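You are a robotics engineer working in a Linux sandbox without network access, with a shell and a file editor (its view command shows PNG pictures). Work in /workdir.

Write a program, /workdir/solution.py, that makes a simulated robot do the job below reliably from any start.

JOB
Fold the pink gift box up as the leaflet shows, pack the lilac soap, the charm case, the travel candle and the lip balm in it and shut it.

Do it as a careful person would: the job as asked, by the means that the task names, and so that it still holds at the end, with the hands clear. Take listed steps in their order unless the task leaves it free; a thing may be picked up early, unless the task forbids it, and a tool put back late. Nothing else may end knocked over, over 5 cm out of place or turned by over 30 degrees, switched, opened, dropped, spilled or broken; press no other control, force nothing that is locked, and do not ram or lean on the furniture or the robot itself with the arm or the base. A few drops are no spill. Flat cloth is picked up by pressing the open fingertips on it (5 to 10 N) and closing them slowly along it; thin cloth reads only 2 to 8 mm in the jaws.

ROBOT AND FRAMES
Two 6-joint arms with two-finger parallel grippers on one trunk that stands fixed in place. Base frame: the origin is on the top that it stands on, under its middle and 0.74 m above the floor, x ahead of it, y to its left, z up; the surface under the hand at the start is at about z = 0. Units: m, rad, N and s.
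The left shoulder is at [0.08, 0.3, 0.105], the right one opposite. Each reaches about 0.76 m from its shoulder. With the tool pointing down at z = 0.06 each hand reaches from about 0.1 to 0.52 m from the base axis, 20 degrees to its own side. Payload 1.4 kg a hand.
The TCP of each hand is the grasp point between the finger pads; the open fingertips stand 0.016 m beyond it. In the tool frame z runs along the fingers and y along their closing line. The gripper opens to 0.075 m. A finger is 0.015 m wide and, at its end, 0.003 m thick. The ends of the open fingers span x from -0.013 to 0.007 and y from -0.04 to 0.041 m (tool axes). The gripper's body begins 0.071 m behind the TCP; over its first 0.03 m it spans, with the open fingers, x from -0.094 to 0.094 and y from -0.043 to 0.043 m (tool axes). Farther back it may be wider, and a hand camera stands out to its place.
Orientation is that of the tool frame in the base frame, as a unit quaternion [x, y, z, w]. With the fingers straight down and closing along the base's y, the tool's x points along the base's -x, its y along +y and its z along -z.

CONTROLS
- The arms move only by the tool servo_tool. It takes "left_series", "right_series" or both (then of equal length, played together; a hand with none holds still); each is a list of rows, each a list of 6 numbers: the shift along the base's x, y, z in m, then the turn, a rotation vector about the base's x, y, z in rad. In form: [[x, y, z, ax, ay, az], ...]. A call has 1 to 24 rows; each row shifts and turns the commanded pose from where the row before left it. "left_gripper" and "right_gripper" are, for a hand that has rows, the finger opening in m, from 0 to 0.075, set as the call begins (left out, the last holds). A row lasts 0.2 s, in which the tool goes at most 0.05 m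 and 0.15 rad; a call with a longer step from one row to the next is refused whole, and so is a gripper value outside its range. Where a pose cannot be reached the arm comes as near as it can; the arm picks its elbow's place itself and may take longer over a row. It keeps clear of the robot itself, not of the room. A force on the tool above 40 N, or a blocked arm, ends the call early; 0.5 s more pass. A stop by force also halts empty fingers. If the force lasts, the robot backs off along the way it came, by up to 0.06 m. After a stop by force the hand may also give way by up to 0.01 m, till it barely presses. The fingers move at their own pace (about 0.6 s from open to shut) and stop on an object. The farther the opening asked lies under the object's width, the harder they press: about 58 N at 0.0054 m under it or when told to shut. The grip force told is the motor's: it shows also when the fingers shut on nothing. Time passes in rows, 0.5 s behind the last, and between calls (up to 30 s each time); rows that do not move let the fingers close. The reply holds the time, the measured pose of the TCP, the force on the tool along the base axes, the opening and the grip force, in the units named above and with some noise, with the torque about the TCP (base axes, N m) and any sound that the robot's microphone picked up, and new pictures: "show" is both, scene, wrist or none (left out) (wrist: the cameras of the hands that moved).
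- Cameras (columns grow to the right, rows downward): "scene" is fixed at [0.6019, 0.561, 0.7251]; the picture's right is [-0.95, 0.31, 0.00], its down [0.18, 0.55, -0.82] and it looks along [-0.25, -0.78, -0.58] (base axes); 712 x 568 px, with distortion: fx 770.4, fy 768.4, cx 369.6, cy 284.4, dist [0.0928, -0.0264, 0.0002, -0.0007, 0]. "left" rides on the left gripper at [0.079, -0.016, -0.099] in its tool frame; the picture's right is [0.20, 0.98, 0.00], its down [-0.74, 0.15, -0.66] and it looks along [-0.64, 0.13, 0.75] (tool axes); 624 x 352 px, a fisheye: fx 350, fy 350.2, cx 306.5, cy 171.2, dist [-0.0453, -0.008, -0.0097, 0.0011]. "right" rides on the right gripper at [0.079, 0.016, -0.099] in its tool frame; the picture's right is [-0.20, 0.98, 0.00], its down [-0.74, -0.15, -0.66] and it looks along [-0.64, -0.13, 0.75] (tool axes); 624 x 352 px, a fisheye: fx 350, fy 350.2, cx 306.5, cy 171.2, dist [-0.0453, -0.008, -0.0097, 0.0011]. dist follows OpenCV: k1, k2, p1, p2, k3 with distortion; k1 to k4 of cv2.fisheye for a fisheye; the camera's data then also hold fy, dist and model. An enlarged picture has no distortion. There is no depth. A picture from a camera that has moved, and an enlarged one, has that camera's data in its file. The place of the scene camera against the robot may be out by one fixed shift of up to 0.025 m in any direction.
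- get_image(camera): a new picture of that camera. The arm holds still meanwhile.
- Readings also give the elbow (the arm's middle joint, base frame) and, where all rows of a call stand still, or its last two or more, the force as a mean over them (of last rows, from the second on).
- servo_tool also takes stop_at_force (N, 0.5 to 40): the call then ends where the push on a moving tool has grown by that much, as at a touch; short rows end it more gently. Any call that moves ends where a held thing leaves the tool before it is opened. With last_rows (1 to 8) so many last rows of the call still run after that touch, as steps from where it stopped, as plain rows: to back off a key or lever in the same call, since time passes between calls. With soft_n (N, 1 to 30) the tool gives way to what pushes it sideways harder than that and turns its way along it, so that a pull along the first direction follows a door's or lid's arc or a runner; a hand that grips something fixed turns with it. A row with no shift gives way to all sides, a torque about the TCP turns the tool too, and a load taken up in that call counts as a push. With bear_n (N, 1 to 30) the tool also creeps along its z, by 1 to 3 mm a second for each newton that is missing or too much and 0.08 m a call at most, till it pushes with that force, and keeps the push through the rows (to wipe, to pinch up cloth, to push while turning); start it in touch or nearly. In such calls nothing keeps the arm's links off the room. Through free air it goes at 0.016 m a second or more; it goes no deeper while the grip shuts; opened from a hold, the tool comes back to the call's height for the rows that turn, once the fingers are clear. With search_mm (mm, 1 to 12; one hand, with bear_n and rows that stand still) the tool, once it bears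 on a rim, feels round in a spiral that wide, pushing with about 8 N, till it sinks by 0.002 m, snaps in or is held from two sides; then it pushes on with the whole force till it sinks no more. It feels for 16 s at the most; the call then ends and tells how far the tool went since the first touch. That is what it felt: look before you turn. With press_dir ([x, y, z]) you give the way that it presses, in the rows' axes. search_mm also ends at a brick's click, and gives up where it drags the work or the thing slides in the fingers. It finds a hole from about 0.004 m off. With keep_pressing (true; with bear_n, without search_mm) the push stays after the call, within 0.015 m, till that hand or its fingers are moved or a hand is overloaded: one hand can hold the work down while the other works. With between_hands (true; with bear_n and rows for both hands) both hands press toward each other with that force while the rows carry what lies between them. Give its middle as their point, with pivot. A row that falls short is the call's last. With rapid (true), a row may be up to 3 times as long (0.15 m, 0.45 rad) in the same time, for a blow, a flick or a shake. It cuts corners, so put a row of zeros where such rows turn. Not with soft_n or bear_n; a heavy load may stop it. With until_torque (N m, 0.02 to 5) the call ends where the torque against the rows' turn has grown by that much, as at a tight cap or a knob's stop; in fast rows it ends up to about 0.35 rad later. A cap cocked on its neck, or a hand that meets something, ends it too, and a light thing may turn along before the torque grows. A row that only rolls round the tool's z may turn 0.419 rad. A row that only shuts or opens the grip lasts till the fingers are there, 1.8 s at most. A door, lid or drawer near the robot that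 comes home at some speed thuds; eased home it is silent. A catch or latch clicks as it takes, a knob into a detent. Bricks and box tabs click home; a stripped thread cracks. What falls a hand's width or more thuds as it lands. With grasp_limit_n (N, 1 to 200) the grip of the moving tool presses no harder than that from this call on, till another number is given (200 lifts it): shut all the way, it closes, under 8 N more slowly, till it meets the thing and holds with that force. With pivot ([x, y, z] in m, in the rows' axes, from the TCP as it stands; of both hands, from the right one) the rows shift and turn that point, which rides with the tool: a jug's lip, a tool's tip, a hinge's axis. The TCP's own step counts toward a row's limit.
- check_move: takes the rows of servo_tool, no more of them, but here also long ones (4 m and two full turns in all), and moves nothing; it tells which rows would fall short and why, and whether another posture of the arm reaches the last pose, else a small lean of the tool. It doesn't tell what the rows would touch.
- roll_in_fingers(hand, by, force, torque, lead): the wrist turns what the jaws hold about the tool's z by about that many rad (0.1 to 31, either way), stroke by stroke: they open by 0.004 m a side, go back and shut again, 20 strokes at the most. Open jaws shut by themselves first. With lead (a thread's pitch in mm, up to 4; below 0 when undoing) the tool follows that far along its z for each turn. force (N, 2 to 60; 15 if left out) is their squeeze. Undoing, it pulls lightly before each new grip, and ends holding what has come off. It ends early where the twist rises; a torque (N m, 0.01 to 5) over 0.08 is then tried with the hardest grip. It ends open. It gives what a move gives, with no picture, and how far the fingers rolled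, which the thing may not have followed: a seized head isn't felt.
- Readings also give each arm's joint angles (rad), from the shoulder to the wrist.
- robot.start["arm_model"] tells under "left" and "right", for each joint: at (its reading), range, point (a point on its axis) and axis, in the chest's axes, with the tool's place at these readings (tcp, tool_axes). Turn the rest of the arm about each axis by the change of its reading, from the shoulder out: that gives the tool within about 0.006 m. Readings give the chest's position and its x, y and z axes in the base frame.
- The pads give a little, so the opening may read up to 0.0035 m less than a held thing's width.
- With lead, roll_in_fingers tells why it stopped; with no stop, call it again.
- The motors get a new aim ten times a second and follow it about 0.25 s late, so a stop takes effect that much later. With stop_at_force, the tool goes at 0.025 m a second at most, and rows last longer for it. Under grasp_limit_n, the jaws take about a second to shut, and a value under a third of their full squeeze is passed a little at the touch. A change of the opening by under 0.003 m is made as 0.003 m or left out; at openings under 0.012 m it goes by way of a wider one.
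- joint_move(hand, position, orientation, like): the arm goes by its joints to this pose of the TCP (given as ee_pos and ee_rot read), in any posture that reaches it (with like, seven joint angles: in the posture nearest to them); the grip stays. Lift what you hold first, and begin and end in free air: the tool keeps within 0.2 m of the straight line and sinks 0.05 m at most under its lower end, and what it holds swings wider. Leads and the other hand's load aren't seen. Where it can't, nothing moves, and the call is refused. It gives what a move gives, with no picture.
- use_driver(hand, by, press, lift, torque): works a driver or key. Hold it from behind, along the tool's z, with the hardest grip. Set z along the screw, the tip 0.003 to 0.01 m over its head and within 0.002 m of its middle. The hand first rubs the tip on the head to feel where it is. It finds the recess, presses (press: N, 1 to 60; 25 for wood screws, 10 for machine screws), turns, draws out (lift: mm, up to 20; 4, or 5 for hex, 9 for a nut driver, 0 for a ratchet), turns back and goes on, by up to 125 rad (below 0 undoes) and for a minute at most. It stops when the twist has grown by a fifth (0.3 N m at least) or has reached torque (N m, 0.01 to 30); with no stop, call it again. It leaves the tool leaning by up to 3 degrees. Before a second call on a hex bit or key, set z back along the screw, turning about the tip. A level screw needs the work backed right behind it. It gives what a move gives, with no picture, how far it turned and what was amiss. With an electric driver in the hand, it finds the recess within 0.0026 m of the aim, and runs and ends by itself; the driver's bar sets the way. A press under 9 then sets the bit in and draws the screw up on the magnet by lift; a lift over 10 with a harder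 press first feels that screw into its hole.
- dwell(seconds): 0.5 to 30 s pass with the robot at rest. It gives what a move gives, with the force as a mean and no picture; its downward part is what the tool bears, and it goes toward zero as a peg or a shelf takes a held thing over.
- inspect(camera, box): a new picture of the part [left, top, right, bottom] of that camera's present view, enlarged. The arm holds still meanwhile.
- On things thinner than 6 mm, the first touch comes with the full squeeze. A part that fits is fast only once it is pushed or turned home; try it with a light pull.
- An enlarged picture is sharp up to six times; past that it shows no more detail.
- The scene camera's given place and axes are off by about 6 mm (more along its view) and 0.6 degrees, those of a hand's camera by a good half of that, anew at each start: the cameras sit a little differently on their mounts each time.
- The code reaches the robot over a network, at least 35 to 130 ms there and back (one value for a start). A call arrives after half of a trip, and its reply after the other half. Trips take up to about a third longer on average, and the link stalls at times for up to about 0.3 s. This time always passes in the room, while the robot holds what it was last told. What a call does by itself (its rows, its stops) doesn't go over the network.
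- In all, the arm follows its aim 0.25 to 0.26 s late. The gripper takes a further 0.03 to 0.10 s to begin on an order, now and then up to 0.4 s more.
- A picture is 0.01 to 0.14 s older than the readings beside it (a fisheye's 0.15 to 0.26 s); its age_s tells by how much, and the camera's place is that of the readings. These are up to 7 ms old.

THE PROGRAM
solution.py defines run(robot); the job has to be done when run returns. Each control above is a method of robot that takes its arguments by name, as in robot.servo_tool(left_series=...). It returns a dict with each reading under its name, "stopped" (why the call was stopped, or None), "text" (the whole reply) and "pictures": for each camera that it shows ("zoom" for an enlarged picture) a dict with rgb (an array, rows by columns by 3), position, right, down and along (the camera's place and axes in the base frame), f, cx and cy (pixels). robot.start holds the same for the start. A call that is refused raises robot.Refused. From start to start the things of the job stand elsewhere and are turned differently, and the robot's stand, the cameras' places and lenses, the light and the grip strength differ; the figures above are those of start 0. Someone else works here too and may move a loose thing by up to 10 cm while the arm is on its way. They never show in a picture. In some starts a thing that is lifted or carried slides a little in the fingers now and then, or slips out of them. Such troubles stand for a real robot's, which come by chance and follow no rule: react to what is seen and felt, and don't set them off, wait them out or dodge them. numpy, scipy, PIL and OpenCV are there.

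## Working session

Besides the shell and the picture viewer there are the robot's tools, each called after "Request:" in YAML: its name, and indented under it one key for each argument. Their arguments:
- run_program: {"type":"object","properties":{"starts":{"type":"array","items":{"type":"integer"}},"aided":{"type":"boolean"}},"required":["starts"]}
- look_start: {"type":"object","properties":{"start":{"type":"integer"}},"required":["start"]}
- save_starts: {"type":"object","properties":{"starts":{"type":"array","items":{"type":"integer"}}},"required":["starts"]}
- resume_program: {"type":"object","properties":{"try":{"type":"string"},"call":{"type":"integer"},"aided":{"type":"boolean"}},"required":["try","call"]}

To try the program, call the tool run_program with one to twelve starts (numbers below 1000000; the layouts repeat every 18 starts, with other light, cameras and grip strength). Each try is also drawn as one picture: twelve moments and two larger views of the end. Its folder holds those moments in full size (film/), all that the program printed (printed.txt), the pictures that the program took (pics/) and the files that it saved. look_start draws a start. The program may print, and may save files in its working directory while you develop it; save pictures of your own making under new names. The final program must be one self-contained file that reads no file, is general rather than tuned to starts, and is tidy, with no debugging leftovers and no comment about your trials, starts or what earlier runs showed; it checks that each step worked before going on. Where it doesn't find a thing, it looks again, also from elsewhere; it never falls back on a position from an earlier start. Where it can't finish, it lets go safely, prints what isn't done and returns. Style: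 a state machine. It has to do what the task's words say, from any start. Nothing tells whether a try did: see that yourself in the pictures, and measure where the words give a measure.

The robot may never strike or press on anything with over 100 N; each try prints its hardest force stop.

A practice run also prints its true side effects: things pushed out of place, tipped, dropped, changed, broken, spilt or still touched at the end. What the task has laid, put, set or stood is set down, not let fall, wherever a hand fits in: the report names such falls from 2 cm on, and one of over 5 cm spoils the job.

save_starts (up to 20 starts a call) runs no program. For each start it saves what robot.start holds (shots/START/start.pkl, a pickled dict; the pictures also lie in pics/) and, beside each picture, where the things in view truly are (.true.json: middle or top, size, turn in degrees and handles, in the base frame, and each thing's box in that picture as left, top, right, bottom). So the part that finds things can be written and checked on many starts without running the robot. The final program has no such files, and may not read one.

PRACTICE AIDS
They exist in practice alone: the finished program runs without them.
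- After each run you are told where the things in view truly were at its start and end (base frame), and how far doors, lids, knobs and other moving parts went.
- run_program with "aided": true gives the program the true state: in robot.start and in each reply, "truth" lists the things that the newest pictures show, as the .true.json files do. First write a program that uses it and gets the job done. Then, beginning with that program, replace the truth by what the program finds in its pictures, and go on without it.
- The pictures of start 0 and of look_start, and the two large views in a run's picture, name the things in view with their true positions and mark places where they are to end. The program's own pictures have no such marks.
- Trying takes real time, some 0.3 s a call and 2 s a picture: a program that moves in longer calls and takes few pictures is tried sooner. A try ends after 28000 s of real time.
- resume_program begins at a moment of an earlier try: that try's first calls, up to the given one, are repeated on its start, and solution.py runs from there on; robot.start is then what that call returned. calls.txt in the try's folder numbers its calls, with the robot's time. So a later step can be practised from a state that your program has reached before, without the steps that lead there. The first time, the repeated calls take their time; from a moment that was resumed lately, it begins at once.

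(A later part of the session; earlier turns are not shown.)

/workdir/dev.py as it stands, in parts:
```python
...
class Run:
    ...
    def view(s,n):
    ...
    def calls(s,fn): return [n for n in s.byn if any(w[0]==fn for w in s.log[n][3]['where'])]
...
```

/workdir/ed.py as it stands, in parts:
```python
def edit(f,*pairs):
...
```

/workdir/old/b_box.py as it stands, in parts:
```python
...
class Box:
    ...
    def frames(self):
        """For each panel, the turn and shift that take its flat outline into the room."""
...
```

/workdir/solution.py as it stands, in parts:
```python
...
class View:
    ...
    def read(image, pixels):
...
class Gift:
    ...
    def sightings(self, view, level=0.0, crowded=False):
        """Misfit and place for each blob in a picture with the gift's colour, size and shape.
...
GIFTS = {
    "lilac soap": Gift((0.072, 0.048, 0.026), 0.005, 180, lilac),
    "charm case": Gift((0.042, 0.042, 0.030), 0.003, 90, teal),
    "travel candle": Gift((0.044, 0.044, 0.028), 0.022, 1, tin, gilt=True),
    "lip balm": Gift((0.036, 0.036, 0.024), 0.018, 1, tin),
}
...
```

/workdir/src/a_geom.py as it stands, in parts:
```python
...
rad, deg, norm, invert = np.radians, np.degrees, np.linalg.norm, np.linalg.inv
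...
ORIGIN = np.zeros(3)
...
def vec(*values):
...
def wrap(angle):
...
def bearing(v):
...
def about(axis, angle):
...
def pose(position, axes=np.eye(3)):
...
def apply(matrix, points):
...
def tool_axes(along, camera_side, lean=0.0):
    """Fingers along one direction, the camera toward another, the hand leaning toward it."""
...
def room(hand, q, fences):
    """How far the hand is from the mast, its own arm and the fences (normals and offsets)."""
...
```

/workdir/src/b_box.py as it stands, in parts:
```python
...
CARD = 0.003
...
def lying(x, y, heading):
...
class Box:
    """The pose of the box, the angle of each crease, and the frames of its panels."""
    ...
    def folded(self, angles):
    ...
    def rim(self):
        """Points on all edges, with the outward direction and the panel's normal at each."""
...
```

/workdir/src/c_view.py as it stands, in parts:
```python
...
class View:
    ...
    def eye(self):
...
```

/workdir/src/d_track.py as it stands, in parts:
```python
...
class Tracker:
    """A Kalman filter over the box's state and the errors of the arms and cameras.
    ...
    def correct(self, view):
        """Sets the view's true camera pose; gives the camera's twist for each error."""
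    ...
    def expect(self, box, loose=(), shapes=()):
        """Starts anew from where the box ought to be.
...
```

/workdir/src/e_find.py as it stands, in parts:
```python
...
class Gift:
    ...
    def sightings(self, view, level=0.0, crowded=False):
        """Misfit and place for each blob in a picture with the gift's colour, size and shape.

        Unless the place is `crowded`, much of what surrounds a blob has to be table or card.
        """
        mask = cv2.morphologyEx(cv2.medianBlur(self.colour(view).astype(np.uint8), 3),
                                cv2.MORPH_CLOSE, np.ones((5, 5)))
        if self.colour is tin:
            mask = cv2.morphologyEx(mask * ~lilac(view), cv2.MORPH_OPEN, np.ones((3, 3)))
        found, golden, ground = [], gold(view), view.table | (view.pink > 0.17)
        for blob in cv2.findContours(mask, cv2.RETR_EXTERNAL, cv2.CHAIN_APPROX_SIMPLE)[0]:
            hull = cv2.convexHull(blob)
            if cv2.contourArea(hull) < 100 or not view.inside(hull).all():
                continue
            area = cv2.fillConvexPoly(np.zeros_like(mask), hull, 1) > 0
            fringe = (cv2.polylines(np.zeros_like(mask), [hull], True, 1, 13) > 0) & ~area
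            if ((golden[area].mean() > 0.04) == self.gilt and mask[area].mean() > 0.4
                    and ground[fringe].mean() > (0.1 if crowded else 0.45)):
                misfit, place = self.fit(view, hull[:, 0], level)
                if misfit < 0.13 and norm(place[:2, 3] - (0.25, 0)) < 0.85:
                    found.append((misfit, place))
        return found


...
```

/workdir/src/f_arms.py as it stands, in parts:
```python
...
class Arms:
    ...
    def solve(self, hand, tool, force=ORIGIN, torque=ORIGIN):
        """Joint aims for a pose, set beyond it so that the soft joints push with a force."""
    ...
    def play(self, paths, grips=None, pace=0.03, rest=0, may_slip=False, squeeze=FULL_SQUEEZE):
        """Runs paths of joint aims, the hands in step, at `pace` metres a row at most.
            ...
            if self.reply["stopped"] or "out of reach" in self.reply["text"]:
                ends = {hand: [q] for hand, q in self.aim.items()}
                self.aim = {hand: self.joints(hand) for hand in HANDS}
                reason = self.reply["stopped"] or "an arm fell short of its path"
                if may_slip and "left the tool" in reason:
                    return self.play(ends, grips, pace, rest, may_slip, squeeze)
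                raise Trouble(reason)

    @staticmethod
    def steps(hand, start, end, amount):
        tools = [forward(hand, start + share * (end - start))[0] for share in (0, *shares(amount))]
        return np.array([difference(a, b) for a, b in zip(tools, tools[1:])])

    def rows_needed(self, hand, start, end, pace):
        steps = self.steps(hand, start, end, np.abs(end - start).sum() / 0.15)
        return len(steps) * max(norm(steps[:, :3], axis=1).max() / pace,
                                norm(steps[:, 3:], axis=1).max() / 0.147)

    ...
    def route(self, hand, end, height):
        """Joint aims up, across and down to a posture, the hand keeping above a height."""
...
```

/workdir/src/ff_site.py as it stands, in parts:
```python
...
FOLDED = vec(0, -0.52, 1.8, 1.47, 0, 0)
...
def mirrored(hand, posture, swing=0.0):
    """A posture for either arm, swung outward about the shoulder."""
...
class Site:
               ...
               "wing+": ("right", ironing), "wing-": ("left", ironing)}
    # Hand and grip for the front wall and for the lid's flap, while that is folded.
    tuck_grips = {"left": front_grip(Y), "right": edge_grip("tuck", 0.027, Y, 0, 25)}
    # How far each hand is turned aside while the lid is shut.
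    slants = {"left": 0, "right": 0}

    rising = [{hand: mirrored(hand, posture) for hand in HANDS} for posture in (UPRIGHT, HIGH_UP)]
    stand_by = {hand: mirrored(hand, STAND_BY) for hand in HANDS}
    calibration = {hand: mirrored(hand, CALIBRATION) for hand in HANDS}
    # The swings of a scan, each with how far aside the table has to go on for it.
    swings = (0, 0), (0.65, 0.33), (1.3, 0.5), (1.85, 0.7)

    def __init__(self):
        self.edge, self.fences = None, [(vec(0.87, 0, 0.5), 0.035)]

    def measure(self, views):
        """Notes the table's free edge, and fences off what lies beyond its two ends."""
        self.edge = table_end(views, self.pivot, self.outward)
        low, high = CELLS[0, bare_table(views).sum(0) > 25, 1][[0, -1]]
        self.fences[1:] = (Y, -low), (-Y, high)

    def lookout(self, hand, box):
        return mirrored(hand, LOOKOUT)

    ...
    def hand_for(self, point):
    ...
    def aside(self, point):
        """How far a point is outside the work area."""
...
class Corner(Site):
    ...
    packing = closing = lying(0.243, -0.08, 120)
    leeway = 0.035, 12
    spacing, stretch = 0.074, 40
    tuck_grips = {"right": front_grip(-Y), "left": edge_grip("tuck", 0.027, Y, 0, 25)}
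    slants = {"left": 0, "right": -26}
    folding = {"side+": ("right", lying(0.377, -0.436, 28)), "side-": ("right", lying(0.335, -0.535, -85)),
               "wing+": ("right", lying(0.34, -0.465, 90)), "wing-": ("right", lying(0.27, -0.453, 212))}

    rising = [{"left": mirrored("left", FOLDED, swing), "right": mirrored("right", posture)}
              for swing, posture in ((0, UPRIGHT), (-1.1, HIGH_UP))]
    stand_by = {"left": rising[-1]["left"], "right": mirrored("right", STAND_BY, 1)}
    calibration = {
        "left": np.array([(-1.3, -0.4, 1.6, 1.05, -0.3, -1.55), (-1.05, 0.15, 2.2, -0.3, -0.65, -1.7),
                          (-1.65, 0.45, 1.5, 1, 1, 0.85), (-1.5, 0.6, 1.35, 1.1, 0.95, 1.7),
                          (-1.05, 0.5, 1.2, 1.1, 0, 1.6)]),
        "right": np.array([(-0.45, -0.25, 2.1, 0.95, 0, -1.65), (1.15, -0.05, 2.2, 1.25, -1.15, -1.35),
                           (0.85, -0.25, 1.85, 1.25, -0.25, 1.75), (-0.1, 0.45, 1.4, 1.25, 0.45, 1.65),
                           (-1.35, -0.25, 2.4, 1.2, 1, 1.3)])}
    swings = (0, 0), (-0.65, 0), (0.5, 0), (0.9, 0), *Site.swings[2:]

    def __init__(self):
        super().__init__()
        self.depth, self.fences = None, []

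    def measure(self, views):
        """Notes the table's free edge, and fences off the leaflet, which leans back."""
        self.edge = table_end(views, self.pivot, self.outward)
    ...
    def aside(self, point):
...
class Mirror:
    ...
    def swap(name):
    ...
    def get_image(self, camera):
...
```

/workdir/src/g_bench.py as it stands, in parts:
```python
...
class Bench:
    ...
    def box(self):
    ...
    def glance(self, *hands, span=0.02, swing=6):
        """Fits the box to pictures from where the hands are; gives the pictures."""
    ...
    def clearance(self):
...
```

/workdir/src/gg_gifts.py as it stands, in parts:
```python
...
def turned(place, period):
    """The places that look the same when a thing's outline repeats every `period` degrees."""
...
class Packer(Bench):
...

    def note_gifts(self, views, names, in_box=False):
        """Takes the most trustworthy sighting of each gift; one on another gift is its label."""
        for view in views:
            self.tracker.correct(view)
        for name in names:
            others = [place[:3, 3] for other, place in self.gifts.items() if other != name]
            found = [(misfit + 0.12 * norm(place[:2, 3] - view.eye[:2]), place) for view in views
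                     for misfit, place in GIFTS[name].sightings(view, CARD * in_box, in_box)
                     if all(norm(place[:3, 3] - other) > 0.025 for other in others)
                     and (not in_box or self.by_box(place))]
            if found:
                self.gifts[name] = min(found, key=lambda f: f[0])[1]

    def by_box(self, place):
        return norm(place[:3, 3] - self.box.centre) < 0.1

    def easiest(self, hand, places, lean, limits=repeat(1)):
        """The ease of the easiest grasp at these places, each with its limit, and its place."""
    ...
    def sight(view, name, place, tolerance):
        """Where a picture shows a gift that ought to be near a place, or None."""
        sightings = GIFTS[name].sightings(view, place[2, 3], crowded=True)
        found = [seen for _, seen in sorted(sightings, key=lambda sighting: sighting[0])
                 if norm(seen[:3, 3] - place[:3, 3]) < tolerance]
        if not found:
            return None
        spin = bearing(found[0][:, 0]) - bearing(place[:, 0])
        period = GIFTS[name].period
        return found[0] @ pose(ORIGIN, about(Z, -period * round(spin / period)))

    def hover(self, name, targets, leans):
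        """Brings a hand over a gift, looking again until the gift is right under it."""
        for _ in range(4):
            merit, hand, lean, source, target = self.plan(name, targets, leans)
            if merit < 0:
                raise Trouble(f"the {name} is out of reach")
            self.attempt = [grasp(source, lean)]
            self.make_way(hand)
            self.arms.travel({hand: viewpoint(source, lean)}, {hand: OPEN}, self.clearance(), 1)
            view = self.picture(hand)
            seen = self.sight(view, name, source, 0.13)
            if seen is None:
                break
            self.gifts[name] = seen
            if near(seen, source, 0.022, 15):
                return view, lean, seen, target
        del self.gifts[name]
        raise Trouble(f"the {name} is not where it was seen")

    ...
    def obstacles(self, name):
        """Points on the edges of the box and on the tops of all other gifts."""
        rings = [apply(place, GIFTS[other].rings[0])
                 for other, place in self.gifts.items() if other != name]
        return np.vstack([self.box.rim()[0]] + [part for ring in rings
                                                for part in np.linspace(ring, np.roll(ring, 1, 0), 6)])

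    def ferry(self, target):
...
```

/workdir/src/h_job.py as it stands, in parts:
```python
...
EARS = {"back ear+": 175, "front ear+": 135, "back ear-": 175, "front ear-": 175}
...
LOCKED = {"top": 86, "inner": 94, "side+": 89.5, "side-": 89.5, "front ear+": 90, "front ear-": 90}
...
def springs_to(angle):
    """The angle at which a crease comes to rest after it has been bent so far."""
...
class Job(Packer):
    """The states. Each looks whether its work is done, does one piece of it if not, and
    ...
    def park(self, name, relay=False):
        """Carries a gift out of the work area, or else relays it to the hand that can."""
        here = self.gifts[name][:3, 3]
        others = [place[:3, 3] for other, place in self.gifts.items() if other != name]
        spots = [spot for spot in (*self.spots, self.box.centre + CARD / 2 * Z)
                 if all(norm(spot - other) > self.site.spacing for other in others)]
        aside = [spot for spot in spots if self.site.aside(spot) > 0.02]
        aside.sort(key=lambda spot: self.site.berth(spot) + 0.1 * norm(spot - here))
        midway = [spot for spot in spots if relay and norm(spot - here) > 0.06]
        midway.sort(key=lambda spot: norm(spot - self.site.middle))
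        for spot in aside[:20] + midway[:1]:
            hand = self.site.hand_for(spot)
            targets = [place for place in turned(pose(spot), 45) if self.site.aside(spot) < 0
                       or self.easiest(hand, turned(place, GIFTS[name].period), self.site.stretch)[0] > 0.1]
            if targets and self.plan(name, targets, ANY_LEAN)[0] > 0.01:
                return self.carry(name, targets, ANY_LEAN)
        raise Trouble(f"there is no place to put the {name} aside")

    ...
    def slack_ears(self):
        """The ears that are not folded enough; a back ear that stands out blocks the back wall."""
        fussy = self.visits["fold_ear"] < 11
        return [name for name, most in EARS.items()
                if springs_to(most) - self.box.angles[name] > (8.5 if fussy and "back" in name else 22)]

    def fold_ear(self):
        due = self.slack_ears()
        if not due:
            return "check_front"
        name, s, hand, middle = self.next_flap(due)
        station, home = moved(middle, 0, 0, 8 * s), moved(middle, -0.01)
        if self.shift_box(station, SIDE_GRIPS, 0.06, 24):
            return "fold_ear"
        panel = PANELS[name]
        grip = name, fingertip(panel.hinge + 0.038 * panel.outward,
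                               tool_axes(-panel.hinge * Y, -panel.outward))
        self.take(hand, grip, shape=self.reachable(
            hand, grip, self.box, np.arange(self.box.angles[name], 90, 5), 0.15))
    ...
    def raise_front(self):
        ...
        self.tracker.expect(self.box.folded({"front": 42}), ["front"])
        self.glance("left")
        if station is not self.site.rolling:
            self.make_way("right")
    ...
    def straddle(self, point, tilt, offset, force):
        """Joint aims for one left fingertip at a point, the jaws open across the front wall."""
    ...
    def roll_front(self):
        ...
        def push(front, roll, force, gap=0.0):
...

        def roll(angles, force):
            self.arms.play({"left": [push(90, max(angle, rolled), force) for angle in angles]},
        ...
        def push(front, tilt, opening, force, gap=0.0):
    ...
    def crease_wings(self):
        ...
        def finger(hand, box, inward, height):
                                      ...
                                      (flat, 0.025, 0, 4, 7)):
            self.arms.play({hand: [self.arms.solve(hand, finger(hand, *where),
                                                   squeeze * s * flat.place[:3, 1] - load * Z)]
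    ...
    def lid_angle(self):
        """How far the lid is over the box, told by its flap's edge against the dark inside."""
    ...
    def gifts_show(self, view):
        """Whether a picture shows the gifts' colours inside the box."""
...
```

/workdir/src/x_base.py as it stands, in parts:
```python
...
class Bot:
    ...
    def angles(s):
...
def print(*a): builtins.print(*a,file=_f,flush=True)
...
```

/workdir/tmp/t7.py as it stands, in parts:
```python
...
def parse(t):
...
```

```bash
cd /workdir && python3 - <<'EOF'
from dev import *
for r,ns in (('077_start22',[143]),('077_start94',[117,145,170])):
    R=Run(r)
    for n in ns: print(n,[(round(float(m),3),p[:2,3].round(3).tolist()) for m,p in GIFTS['lip balm'].sightings(R.view(n),0,True)],end=' ')
print()
import re
old={}; exec(''.join(open(f).read() for f in sorted(glob.glob('old/v10/[a-e]_*.py'))),old)
c=Counter()
for d in sorted(glob.glob('runs/07[37]_*')):
    R=Run(d[5:]+'/')
    for n in R.calls('scan')[:8]+R.calls('hover')+R.calls('pack')[-2:]:
        v=R.view(n); crowded=n not in R.calls('scan')
        for g in ('lip balm','travel candle'):
            if g not in v.T: continue
            for tag,G in (('old',old['GIFTS']),('new',GIFTS)):
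                for m,p in G[g].sightings(v,0,crowded): c[g,crowded,norm(p[:2,3]-v.T[g]['centre'][:2])<.05,tag]+=1
for k in sorted(c): print(k[0],k[1],bool(k[2]),k[3],c[k],end=' | ')
EOF
./mkfinal; awk 'length>100{print FILENAME": "FNR": "length}' src/[a-h]*_*.py | tr '\n' ' '; python3 - <<'EOF'
import ast,re,collections
s=open('/workdir/solution.py').read(); t=ast.parse(s); words=collections.Counter(re.findall(r'\w+',s))
names=set()
for n in ast.walk(t):
    if isinstance(n,(ast.FunctionDef,ast.ClassDef)): names.add(n.name)
    if isinstance(n,ast.Name) and isinstance(n.ctx,ast.Store): names.add(n.id)
    if isinstance(n,ast.Attribute) and isinstance(n.ctx,ast.Store): names.add(n.attr)
    if isinstance(n,ast.alias): names.add(n.asname or n.name)
print([n for n in names if words[n]<2])
for f in ast.walk(t):
    if isinstance(f,ast.FunctionDef):
        loads={n.id for n in ast.walk(f) if isinstance(n,ast.Name) and isinstance(n.ctx,ast.Load)}
        u=[a.arg for a in f.args.args if a.arg not in loads and a.arg!='self']+[n.id for n in ast.walk(f) if isinstance(n,ast.Name) and isinstance(n.ctx,ast.Store) and n.id not in loads and n.id!='_']
        if u: print(f.name,u,end='; ')
EOF
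sed -n 1,28p src/a_geom.py
```

```text
143 [(0.089, [0.275, -0.62])] 117 [] 145 [(0.112, [0.302, -0.611])] 170 [] 
lip balm False True new 56 | lip balm False True old 56 | lip balm True False new 2 | lip balm True False old 3 | lip balm True True new 127 | lip balm True True old 123 | travel candle False True new 65 | travel candle False True old 65 | travel candle True True new 105 | travel candle True True old 105 | 2210 lines; longest 108
src/c_view.py: 72: 102 src/e_find.py: 100: 103 src/f_arms.py: 33: 102 src/ff_site.py: 124: 107 src/ff_site.py: 125: 105 src/ff_site.py: 131: 102 src/ff_site.py: 134: 103 src/ff_site.py: 135: 103 src/ff_site.py: 181: 101 src/ff_site.py: 195: 103 src/ff_site.py: 229: 101 src/gg_gifts.py: 160: 101 src/gg_gifts.py: 183: 103 src/h_job.py: 97: 108 src/h_job.py: 205: 104 src/h_job.py: 275: 106 src/h_job.py: 279: 101 src/h_job.py: 285: 104 src/h_job.py: 345: 103 src/h_job.py: 376: 101 src/h_job.py: 402: 103 src/h_job.py: 446: 105 src/h_job.py: 483: 101 ['wrap', 'run']
lookout ['box']; in_the_way ['tool']; """Folds the pink gift box, packs the four gifts into it and shuts it."""
from collections import Counter
from contextlib import suppress
from itertools import repeat

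import cv2
import numpy as np
from scipy.spatial.transform import Rotation

# ---------------------------------------------------------------- geometry
# Poses are 4 x 4 matrices. Angles are in degrees, except for the arms' joints.

rad, deg, norm, invert = np.radians, np.degrees, np.linalg.norm, np.linalg.inv
X, Y, Z = np.eye(3)
ORIGIN = np.zeros(3)


class Trouble(Exception):
    """A step did not go as intended."""


def vec(*values):
    return np.array(values, float)


def unit(v):
    return v / norm(v)
```

```bash
cd /workdir && python3 - <<'EOF'
from ed import edit
edit('e_find.py',"""                if misfit < 0.13 and norm(place[:2, 3] - (0.25, 0)) < 0.85:
""","""                if misfit < 0.11 + 0.008 / view.eye[2] and norm(place[:2, 3] - (0.25, 0)) < 0.85:
""","""        Unless the place is `crowded`, much of what surrounds a blob has to be table or card.
""","""        Unless the place is `crowded`, much of what surrounds a blob has to be table or card.
        The lower the camera, the less sure the size.
""")
edit('gg_gifts.py',
("    def note_gifts(","    def by_box"),
'''    def sightings(self, view, name, level, crowded):
        """The sightings of a gift, but for those on another gift, which are of its label."""
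        others = [place[:2, 3] for other, place in self.gifts.items() if other != name]
        return [(misfit, place) for misfit, place in GIFTS[name].sightings(view, level, crowded)
                if all(norm(place[:2, 3] - other) > 0.025 for other in others)]

    def note_gifts(self, views, names, in_box=False):
        """Takes the most trustworthy sighting of each gift."""
        for view in views:
            self.tracker.correct(view)
        for name in names:
            found = [(misfit + 0.12 * norm(place[:2, 3] - view.eye[:2]), place) for view in views
                     for misfit, place in self.sightings(view, name, CARD * in_box, in_box)
                     if not in_box or self.by_box(place)]
            if found:
                self.gifts[name] = min(found, key=lambda sighting: sighting[0])[1]

''',
"""    @staticmethod
    def sight(view, name""","""    def sight(self, view, name""",
"GIFTS[name].sightings(view, place[2, 3], crowded=True)","self.sightings(view, name, place[2, 3], crowded=True)")
EOF
grep -n "def wrap" -B2 -A4 src/a_geom.py; python3 - <<'EOF'
from dev import *
for r,ns in (('077_start94',[117,170]),):
    R=Run(r)
    for n in ns: print(n,[(round(float(m),3),p[:2,3].round(3).tolist()) for m,p in GIFTS['lip balm'].sightings(R.view(n),0,True)],end=' ')
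print()
for d in sorted(glob.glob('runs/07[37]_*')):
    R=Run(d[5:]+'/')
    for n in R.calls('scan')[:8]+R.calls('hover')+R.calls('pack')[-2:]:
        v=R.view(n); crowded=n not in R.calls('scan')
        for g in v.T:
            for m,p in GIFTS[g].sightings(v,0,crowded):
                if norm(p[:2,3]-v.T[g]['centre'][:2])>.05: print(d[5:],n,g,crowded,round(m,3),p[:2,3].round(2),min((round(norm(p[:2,3]-t['centre'][:2]),3).item(),k) for k,t in v.T.items()))
EOF
for x in c_view.py:72 e_find.py:101 f_arms.py:33 ff_site.py:181 ff_site.py:195 ff_site.py:229; do :; done; awk 'length>100{print FILENAME": "$0}' src/[a-h]*_*.py | cut -c5-
```

```text
28-
29-
30:def wrap(angle):
31-    return (angle + 180.0) % 360.0 - 180.0
32-
33-
34-def bearing(v):
117 [(0.134, [0.276, -0.635])] 170 [(0.141, [0.274, -0.638])] 
073_start75 43 travel candle True 0.154 [0.19 0.38] (0.067, 'travel candle')
073_start75 43 lilac soap True 0.068 [0.21 0.46] (0.016, 'travel candle')
073_start77 5 charm case False 0.052 [0.06 0.15] (0.056, 'charm case')
073_start77 64 lip balm True 0.151 [0.17 0.58] (0.037, 'lilac soap')
077_start20 86 lip balm True 0.184 [-0.08  0.05] (0.234, 'lip balm')
077_start40 98 lilac soap True 0.068 [ 0.6  -0.39] (0.053, 'lilac soap')
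077_start40 139 lilac soap True 0.055 [ 0.57 -0.39] (0.082, 'charm case')
077_start40 139 charm case True 0.093 [ 0.56 -0.45] (0.066, 'charm case')
077_start58 59 lip balm True 0.081 [ 0.37 -0.1 ] (0.338, 'charm case')
077_start58 97 lip balm True 0.156 [ 0.67 -0.31] (0.037, 'lilac soap')
077_start94 708 lip balm True 0.129 [ 0.7  -0.11] (0.245, 'lilac soap')
c_view.py:         return points, step * (gap * np.sign(np.sum(step * outward, 1)) / norm(step, axis=1))[:, None]
e_find.py:     return np.percentile([(points[lanes == lane] @ way).max(initial=0) for lane in range(-19, 20)], 60)
f_arms.py:         return least if least < 0 else min(least, *(8 * room(hand, q, self.fences) for q in postures))
ff_site.py:     folding = {"side+": ("right", lying(0.377, -0.436, 28)), "side-": ("right", lying(0.335, -0.535, -85)),
ff_site.py:                "wing+": ("right", lying(0.34, -0.465, 90)), "wing-": ("right", lying(0.27, -0.453, 212))}
ff_site.py:         "left": np.array([(-1.3, -0.4, 1.6, 1.05, -0.3, -1.55), (-1.05, 0.15, 2.2, -0.3, -0.65, -1.7),
ff_site.py:         "right": np.array([(-0.45, -0.25, 2.1, 0.95, 0, -1.65), (1.15, -0.05, 2.2, 1.25, -1.15, -1.35),
ff_site.py:                            (0.85, -0.25, 1.85, 1.25, -0.25, 1.75), (-0.1, 0.45, 1.4, 1.25, 0.45, 1.65),
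ff_site.py:             end = max((self.middle, 2 * self.pivot - self.middle), key=lambda end: norm(end - start))
ff_site.py:         shift += max(0.0, 0.035 - self.depth - ((corners + shift) @ self.outward).min()) * self.outward
ff_site.py:         picture = dict(self.robot.get_image(camera=self.swap(camera))["pictures"][self.swap(camera)])
gg_gifts.py:         """Takes a gift to one of the targets; unless it is then seen there, it counts as missing."""
gg_gifts.py:                                                 for part in np.linspace(ring, np.roll(ring, 1, 0), 6)])
h_job.py:                        or self.easiest(hand, turned(place, GIFTS[name].period), self.site.stretch)[0] > 0.1]
h_job.py:                 if springs_to(most) - self.box.angles[name] > (8.5 if fussy and "back" in name else 22)]
h_job.py:             frame = Box(lying(0, 0, 0), {"front": front, "top": top, "inner": roll - top}).frames["inner"]
h_job.py:                 force * frame[:3, 2] - min(force, np.interp(roll, (40, 85, 125), (0, 1.2, 5.5))) * X)
h_job.py:         self.arms.play({"left": self.arms.route("left", push(self.box.angles["front"], rolled, 0, 0.03),
h_job.py:         spot = fingertip(vec(0.0545, -0.072, 0.045), tool_axes(vec(0.25, 0.25, -1), about(Z, 160) @ X))
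h_job.py:         self.tracker.expect(self.box.folded(LOCKED), shapes=[] if self.arms.clicks else FRONT_SHAPES)
h_job.py:         lifted = self.reachable(hand, edge, flat.folded({"lid": 8, "back": 64}), range(30, -10, -5), 0)
h_job.py:         for *where, squeeze, load in ((self.box, -0.028, 0.021, 0, 0), (self.box, -0.003, 0.021, 1.8, 0),
h_job.py:         """Joint aims for the lower fingertip at a point, the hand coming from its end of the box."""
```

```bash
cd /workdir && python3 - <<'EOF'
from ed import edit
edit('a_geom.py',("def wrap(","def bearing"),"")
edit('c_view.py',"""        return points, step * (gap * np.sign(np.sum(step * outward, 1)) / norm(step, axis=1))[:, None]
""","""        scale = gap * np.sign(np.sum(step * outward, 1)) / norm(step, axis=1)
        return points, step * scale[:, None]
""")
edit('e_find.py',"""    return np.percentile([(points[lanes == lane] @ way).max(initial=0) for lane in range(-19, 20)], 60)
""","""    ends = [(points[lanes == lane] @ way).max(initial=0) for lane in range(-19, 20)]
    return np.percentile(ends, 60)
""")
edit('f_arms.py',"""        return least if least < 0 else min(least, *(8 * room(hand, q, self.fences) for q in postures))
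""","""        if least < 0:
            return least
        return min(least, *(8 * room(hand, q, self.fences) for q in postures))
""")
edit('ff_site.py',
("""    folding = {"side+": ("right", lying(0.377""","""    rising = [{"left": mirrored("left", FOLDED"""),
"""    folding = {"side+": ("right", lying(0.377, -0.436, 28)),
               "side-": ("right", lying(0.335, -0.535, -85)),
               "wing+": ("right", lying(0.34, -0.465, 90)),
               "wing-": ("right", lying(0.27, -0.453, 212))}

""",
("""    calibration = {
""","    swings = (0, 0), (-0.65"),
"""    calibration = {
        "left": vec((-1.3, -0.4, 1.6, 1.05, -0.3, -1.55), (-1.05, 0.15, 2.2, -0.3, -0.65, -1.7),
                    (-1.65, 0.45, 1.5, 1, 1, 0.85), (-1.5, 0.6, 1.35, 1.1, 0.95, 1.7),
                    (-1.05, 0.5, 1.2, 1.1, 0, 1.6)),
        "right": vec((-0.45, -0.25, 2.1, 0.95, 0, -1.65), (1.15, -0.05, 2.2, 1.25, -1.15, -1.35),
                     (0.85, -0.25, 1.85, 1.25, -0.25, 1.75), (-0.1, 0.45, 1.4, 1.25, 0.45, 1.65),
                     (-1.35, -0.25, 2.4, 1.2, 1, 1.3))}
""",
"""self.pivot - self.middle), key=lambda""","""self.pivot - self.middle),
                      key=lambda""",
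"""        shift += max(0.0, 0.035 - self.depth - ((corners + shift) @ self.outward).min()) * self.outward
""","""        gap = self.depth + ((corners + shift) @ self.outward).min()
        shift += max(0.0, 0.035 - gap) * self.outward
""",
"""        picture = dict(self.robot.get_image(camera=self.swap(camera))["pictures"][self.swap(camera)])
""","""        twin = self.swap(camera)
        picture = dict(self.robot.get_image(camera=twin)["pictures"][twin])
""")
edit('gg_gifts.py',"Takes a gift to one of the targets; unless it is then seen there, it counts as missing.","Takes a gift to one of the targets; unless it is seen there, it counts as missing.",
"""        return np.vstack([self.box.rim()[0]] + [part for ring in rings
                                                for part in np.linspace(ring, np.roll(ring, 1, 0), 6)])
""","""        tops = [part for ring in rings for part in np.linspace(ring, np.roll(ring, 1, 0), 6)]
        return np.vstack([self.box.rim()[0], *tops])
""",
("        sightings = self.sightings(view, name, place[2, 3]","    def hover"),
"""        found = [(misfit + norm((seen - place)[:3, 3]), seen)
                 for misfit, seen in self.sightings(view, name, place[2, 3], crowded=True)
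                 if norm((seen - place)[:3, 3]) < tolerance]
        if not found:
            return None
        seen, period = min(found, key=lambda sighting: sighting[0])[1], GIFTS[name].period
        spin = bearing(seen[:, 0]) - bearing(place[:, 0])
        return seen @ pose(ORIGIN, about(Z, -period * round(spin / period)))

""")
edit('h_job.py',
("        for spot in aside[:20] + midway[:1]:","            if targets and self.plan"),
"""        for spot in aside[:20] + midway[:1]:
            hand, period = self.site.hand_for(spot), GIFTS[name].period
            targets = [place for place in turned(pose(spot), 45) if self.site.aside(spot) < 0
                       or self.easiest(hand, turned(place, period), self.site.stretch)[0] > 0.1]
""",
("        fussy = self.visits","    def fold_ear"),
"""        allowed = {"front": 22, "back": 8.5 if self.visits["fold_ear"] < 11 else 22}
        return [name for name, most in EARS.items()
                if self.box.angles[name] < springs_to(most) - allowed[name.split()[0]]]

""",
("""            frame = Box(lying(0, 0, 0), {"front": front, "top": top""","        def roll("),
"""            shape = Box(lying(0, 0, 0), {"front": front, "top": top, "inner": roll - top})
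            frame, pull = shape.frames["inner"], np.interp(roll, (40, 85, 125), (0, 1.2, 5.5))
            return self.straddle(apply(frame, vec(0.144, 0.045, -CARD / 2 - gap)),
                                 np.interp(roll + front, (50, 100, 140, 215), (12, 25, 25, 4)),
                                 -opening / 2 - 0.002, force * frame[:3, 2] - min(force, pull) * X)

""",
("""        self.arms.play({"left": self.arms.route("left", push(self.box""","""        self.glance("left")
        start ="""),
"""        ready = push(self.box.angles["front"], rolled, 0, 0.03)
        self.arms.play({"left": self.arms.route("left", ready, self.clearance())},
                       {"left": opening}, rest=1)
""",
"""0.045), tool_axes(vec(0.25, 0.25, -1)""","""0.045),
                         tool_axes(vec(0.25, 0.25, -1)""",
"""self.box.folded(LOCKED), shapes=[] if""","""self.box.folded(LOCKED),
                            shapes=[] if""",
""""back": 64}), range(30, -10, -5), 0)""",""""back": 64}),
                                range(30, -10, -5), 0)""",
("        for *where, squeeze, load in","            self.arms.play({hand: [self.arms.solve(hand, finger("),
"""        for *where, squeeze, load in (
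                (self.box, -0.028, 0.021, 0, 0), (self.box, -0.003, 0.021, 1.8, 0),
                (flat, 0, 0.021, 2, 0), (flat, 0.01, 0.017, 4.5, 2), (flat, 0.025, 0, 4, 7)):
""",
"at a point, the hand coming from its end of the box.","at a point; each hand has its own end of the box.")
EOF
./mkfinal; ./mkdev troubles=5; export OMP_NUM_THREADS=1; (TH=0.004 python3 dry.py 4 0 v | grep -v 'box foot\|put' | tail -9 | cut -c1-200) & TH=0.004 python3 dry.py 0 | tail -5 | cut -c1-170 > tmp/o1.txt; wait; cat tmp/o1.txt
```

```text
2223 lines; longest 100
pinch_front/pinch arms body-body=-1,
fold_wing/slide_on/travel r table=3,
fold_wing/slide_on r table=1,
crease_wings/rise l slack=-4,
crease_wings/look/pose_arms l slack=0,

!! CRASH Traceback (most recent call last):
ValueError: not enough values to unpack (expected 1, got 0)
== END tuck_in 555 t1051 (279,-375,2) h-108 
fold_wing/slide_on/travel l table=3, r table=3,
fold_wing/slide_on l table=3, r table=3,
!! CRASH Traceback (most recent call last):
ValueError: not enough values to unpack (expected 1, got 0)
== END tuck_in 555 t1051 (279,-375,2) h-108 
```

```bash
cd /workdir && grep -n "glance" dry.py | cut -c1-260
```

```text
35:G['Bench'].glance=lambda s,*h,**k:setattr(s,'box_seen',True) or []; Dev.zoom=Dev.note=Dev.snap=lambda s,*a,**k:None; Tracker.observe=lambda s,*a:1; Tracker.locate=lambda s,v:s.expect(TB)
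```

```bash
cd /workdir && sed -i "35s/\$/; G['Job'].lid_angle=lambda s:58; G['Job'].gifts_show=lambda s,v:False/" dry.py; export OMP_NUM_THREADS=1; for k in 4 0; do TH=0.004 python3 dry.py $k 0 | grep -v 'box foot\|put' | tail -4 | cut -c1-200; done; python3 - <<'EOF'
from dev import *
for r,n in (('077_start22',875),('077_start10',571)):
    R=Run(r); l=[l for l in R.L['looks'] if l['n']==n][0]; j=Job.__new__(Job); j.tracker=Tracker(); j.tracker.errors=l['errors'].copy(); j.tracker.spread=l['spread'].copy(); j.tracker.expect(Box(*l['guess']),shapes=[{"lid": a} for a in range(49, 65, 3)])
    def pic(c): v=R.view(n); j.tracker.correct(v); return v
    j.picture=pic; print(j.lid_angle(),j.gifts_show(pic(0)))
EOF
./mkdev troubles=5
```

```text
fold_wing/slide_on r table=1,
crease_wings/rise l slack=-4,
crease_wings/look/pose_arms l slack=0,
== END done 580 t1093 (279,-375,2) h-108 
!! CRASH Traceback (most recent call last):
IndexError: index 0 is out of bounds for axis 0 with size 0
== END survey 10 t19 (261,-298,2) h-5 
61.5 True
57.5 True
```

```bash
cd /workdir && TH=0.004 python3 dry.py 0 | tail -2 | cut -c1-200; ./mkdev troubles=5; mkdir -p old/v11 && cp src/*.py old/v11/
```

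```text
fold_wing/slide_on l table=3, r table=3,
== END done 411 t800 (261,-298,2) h-5 
```

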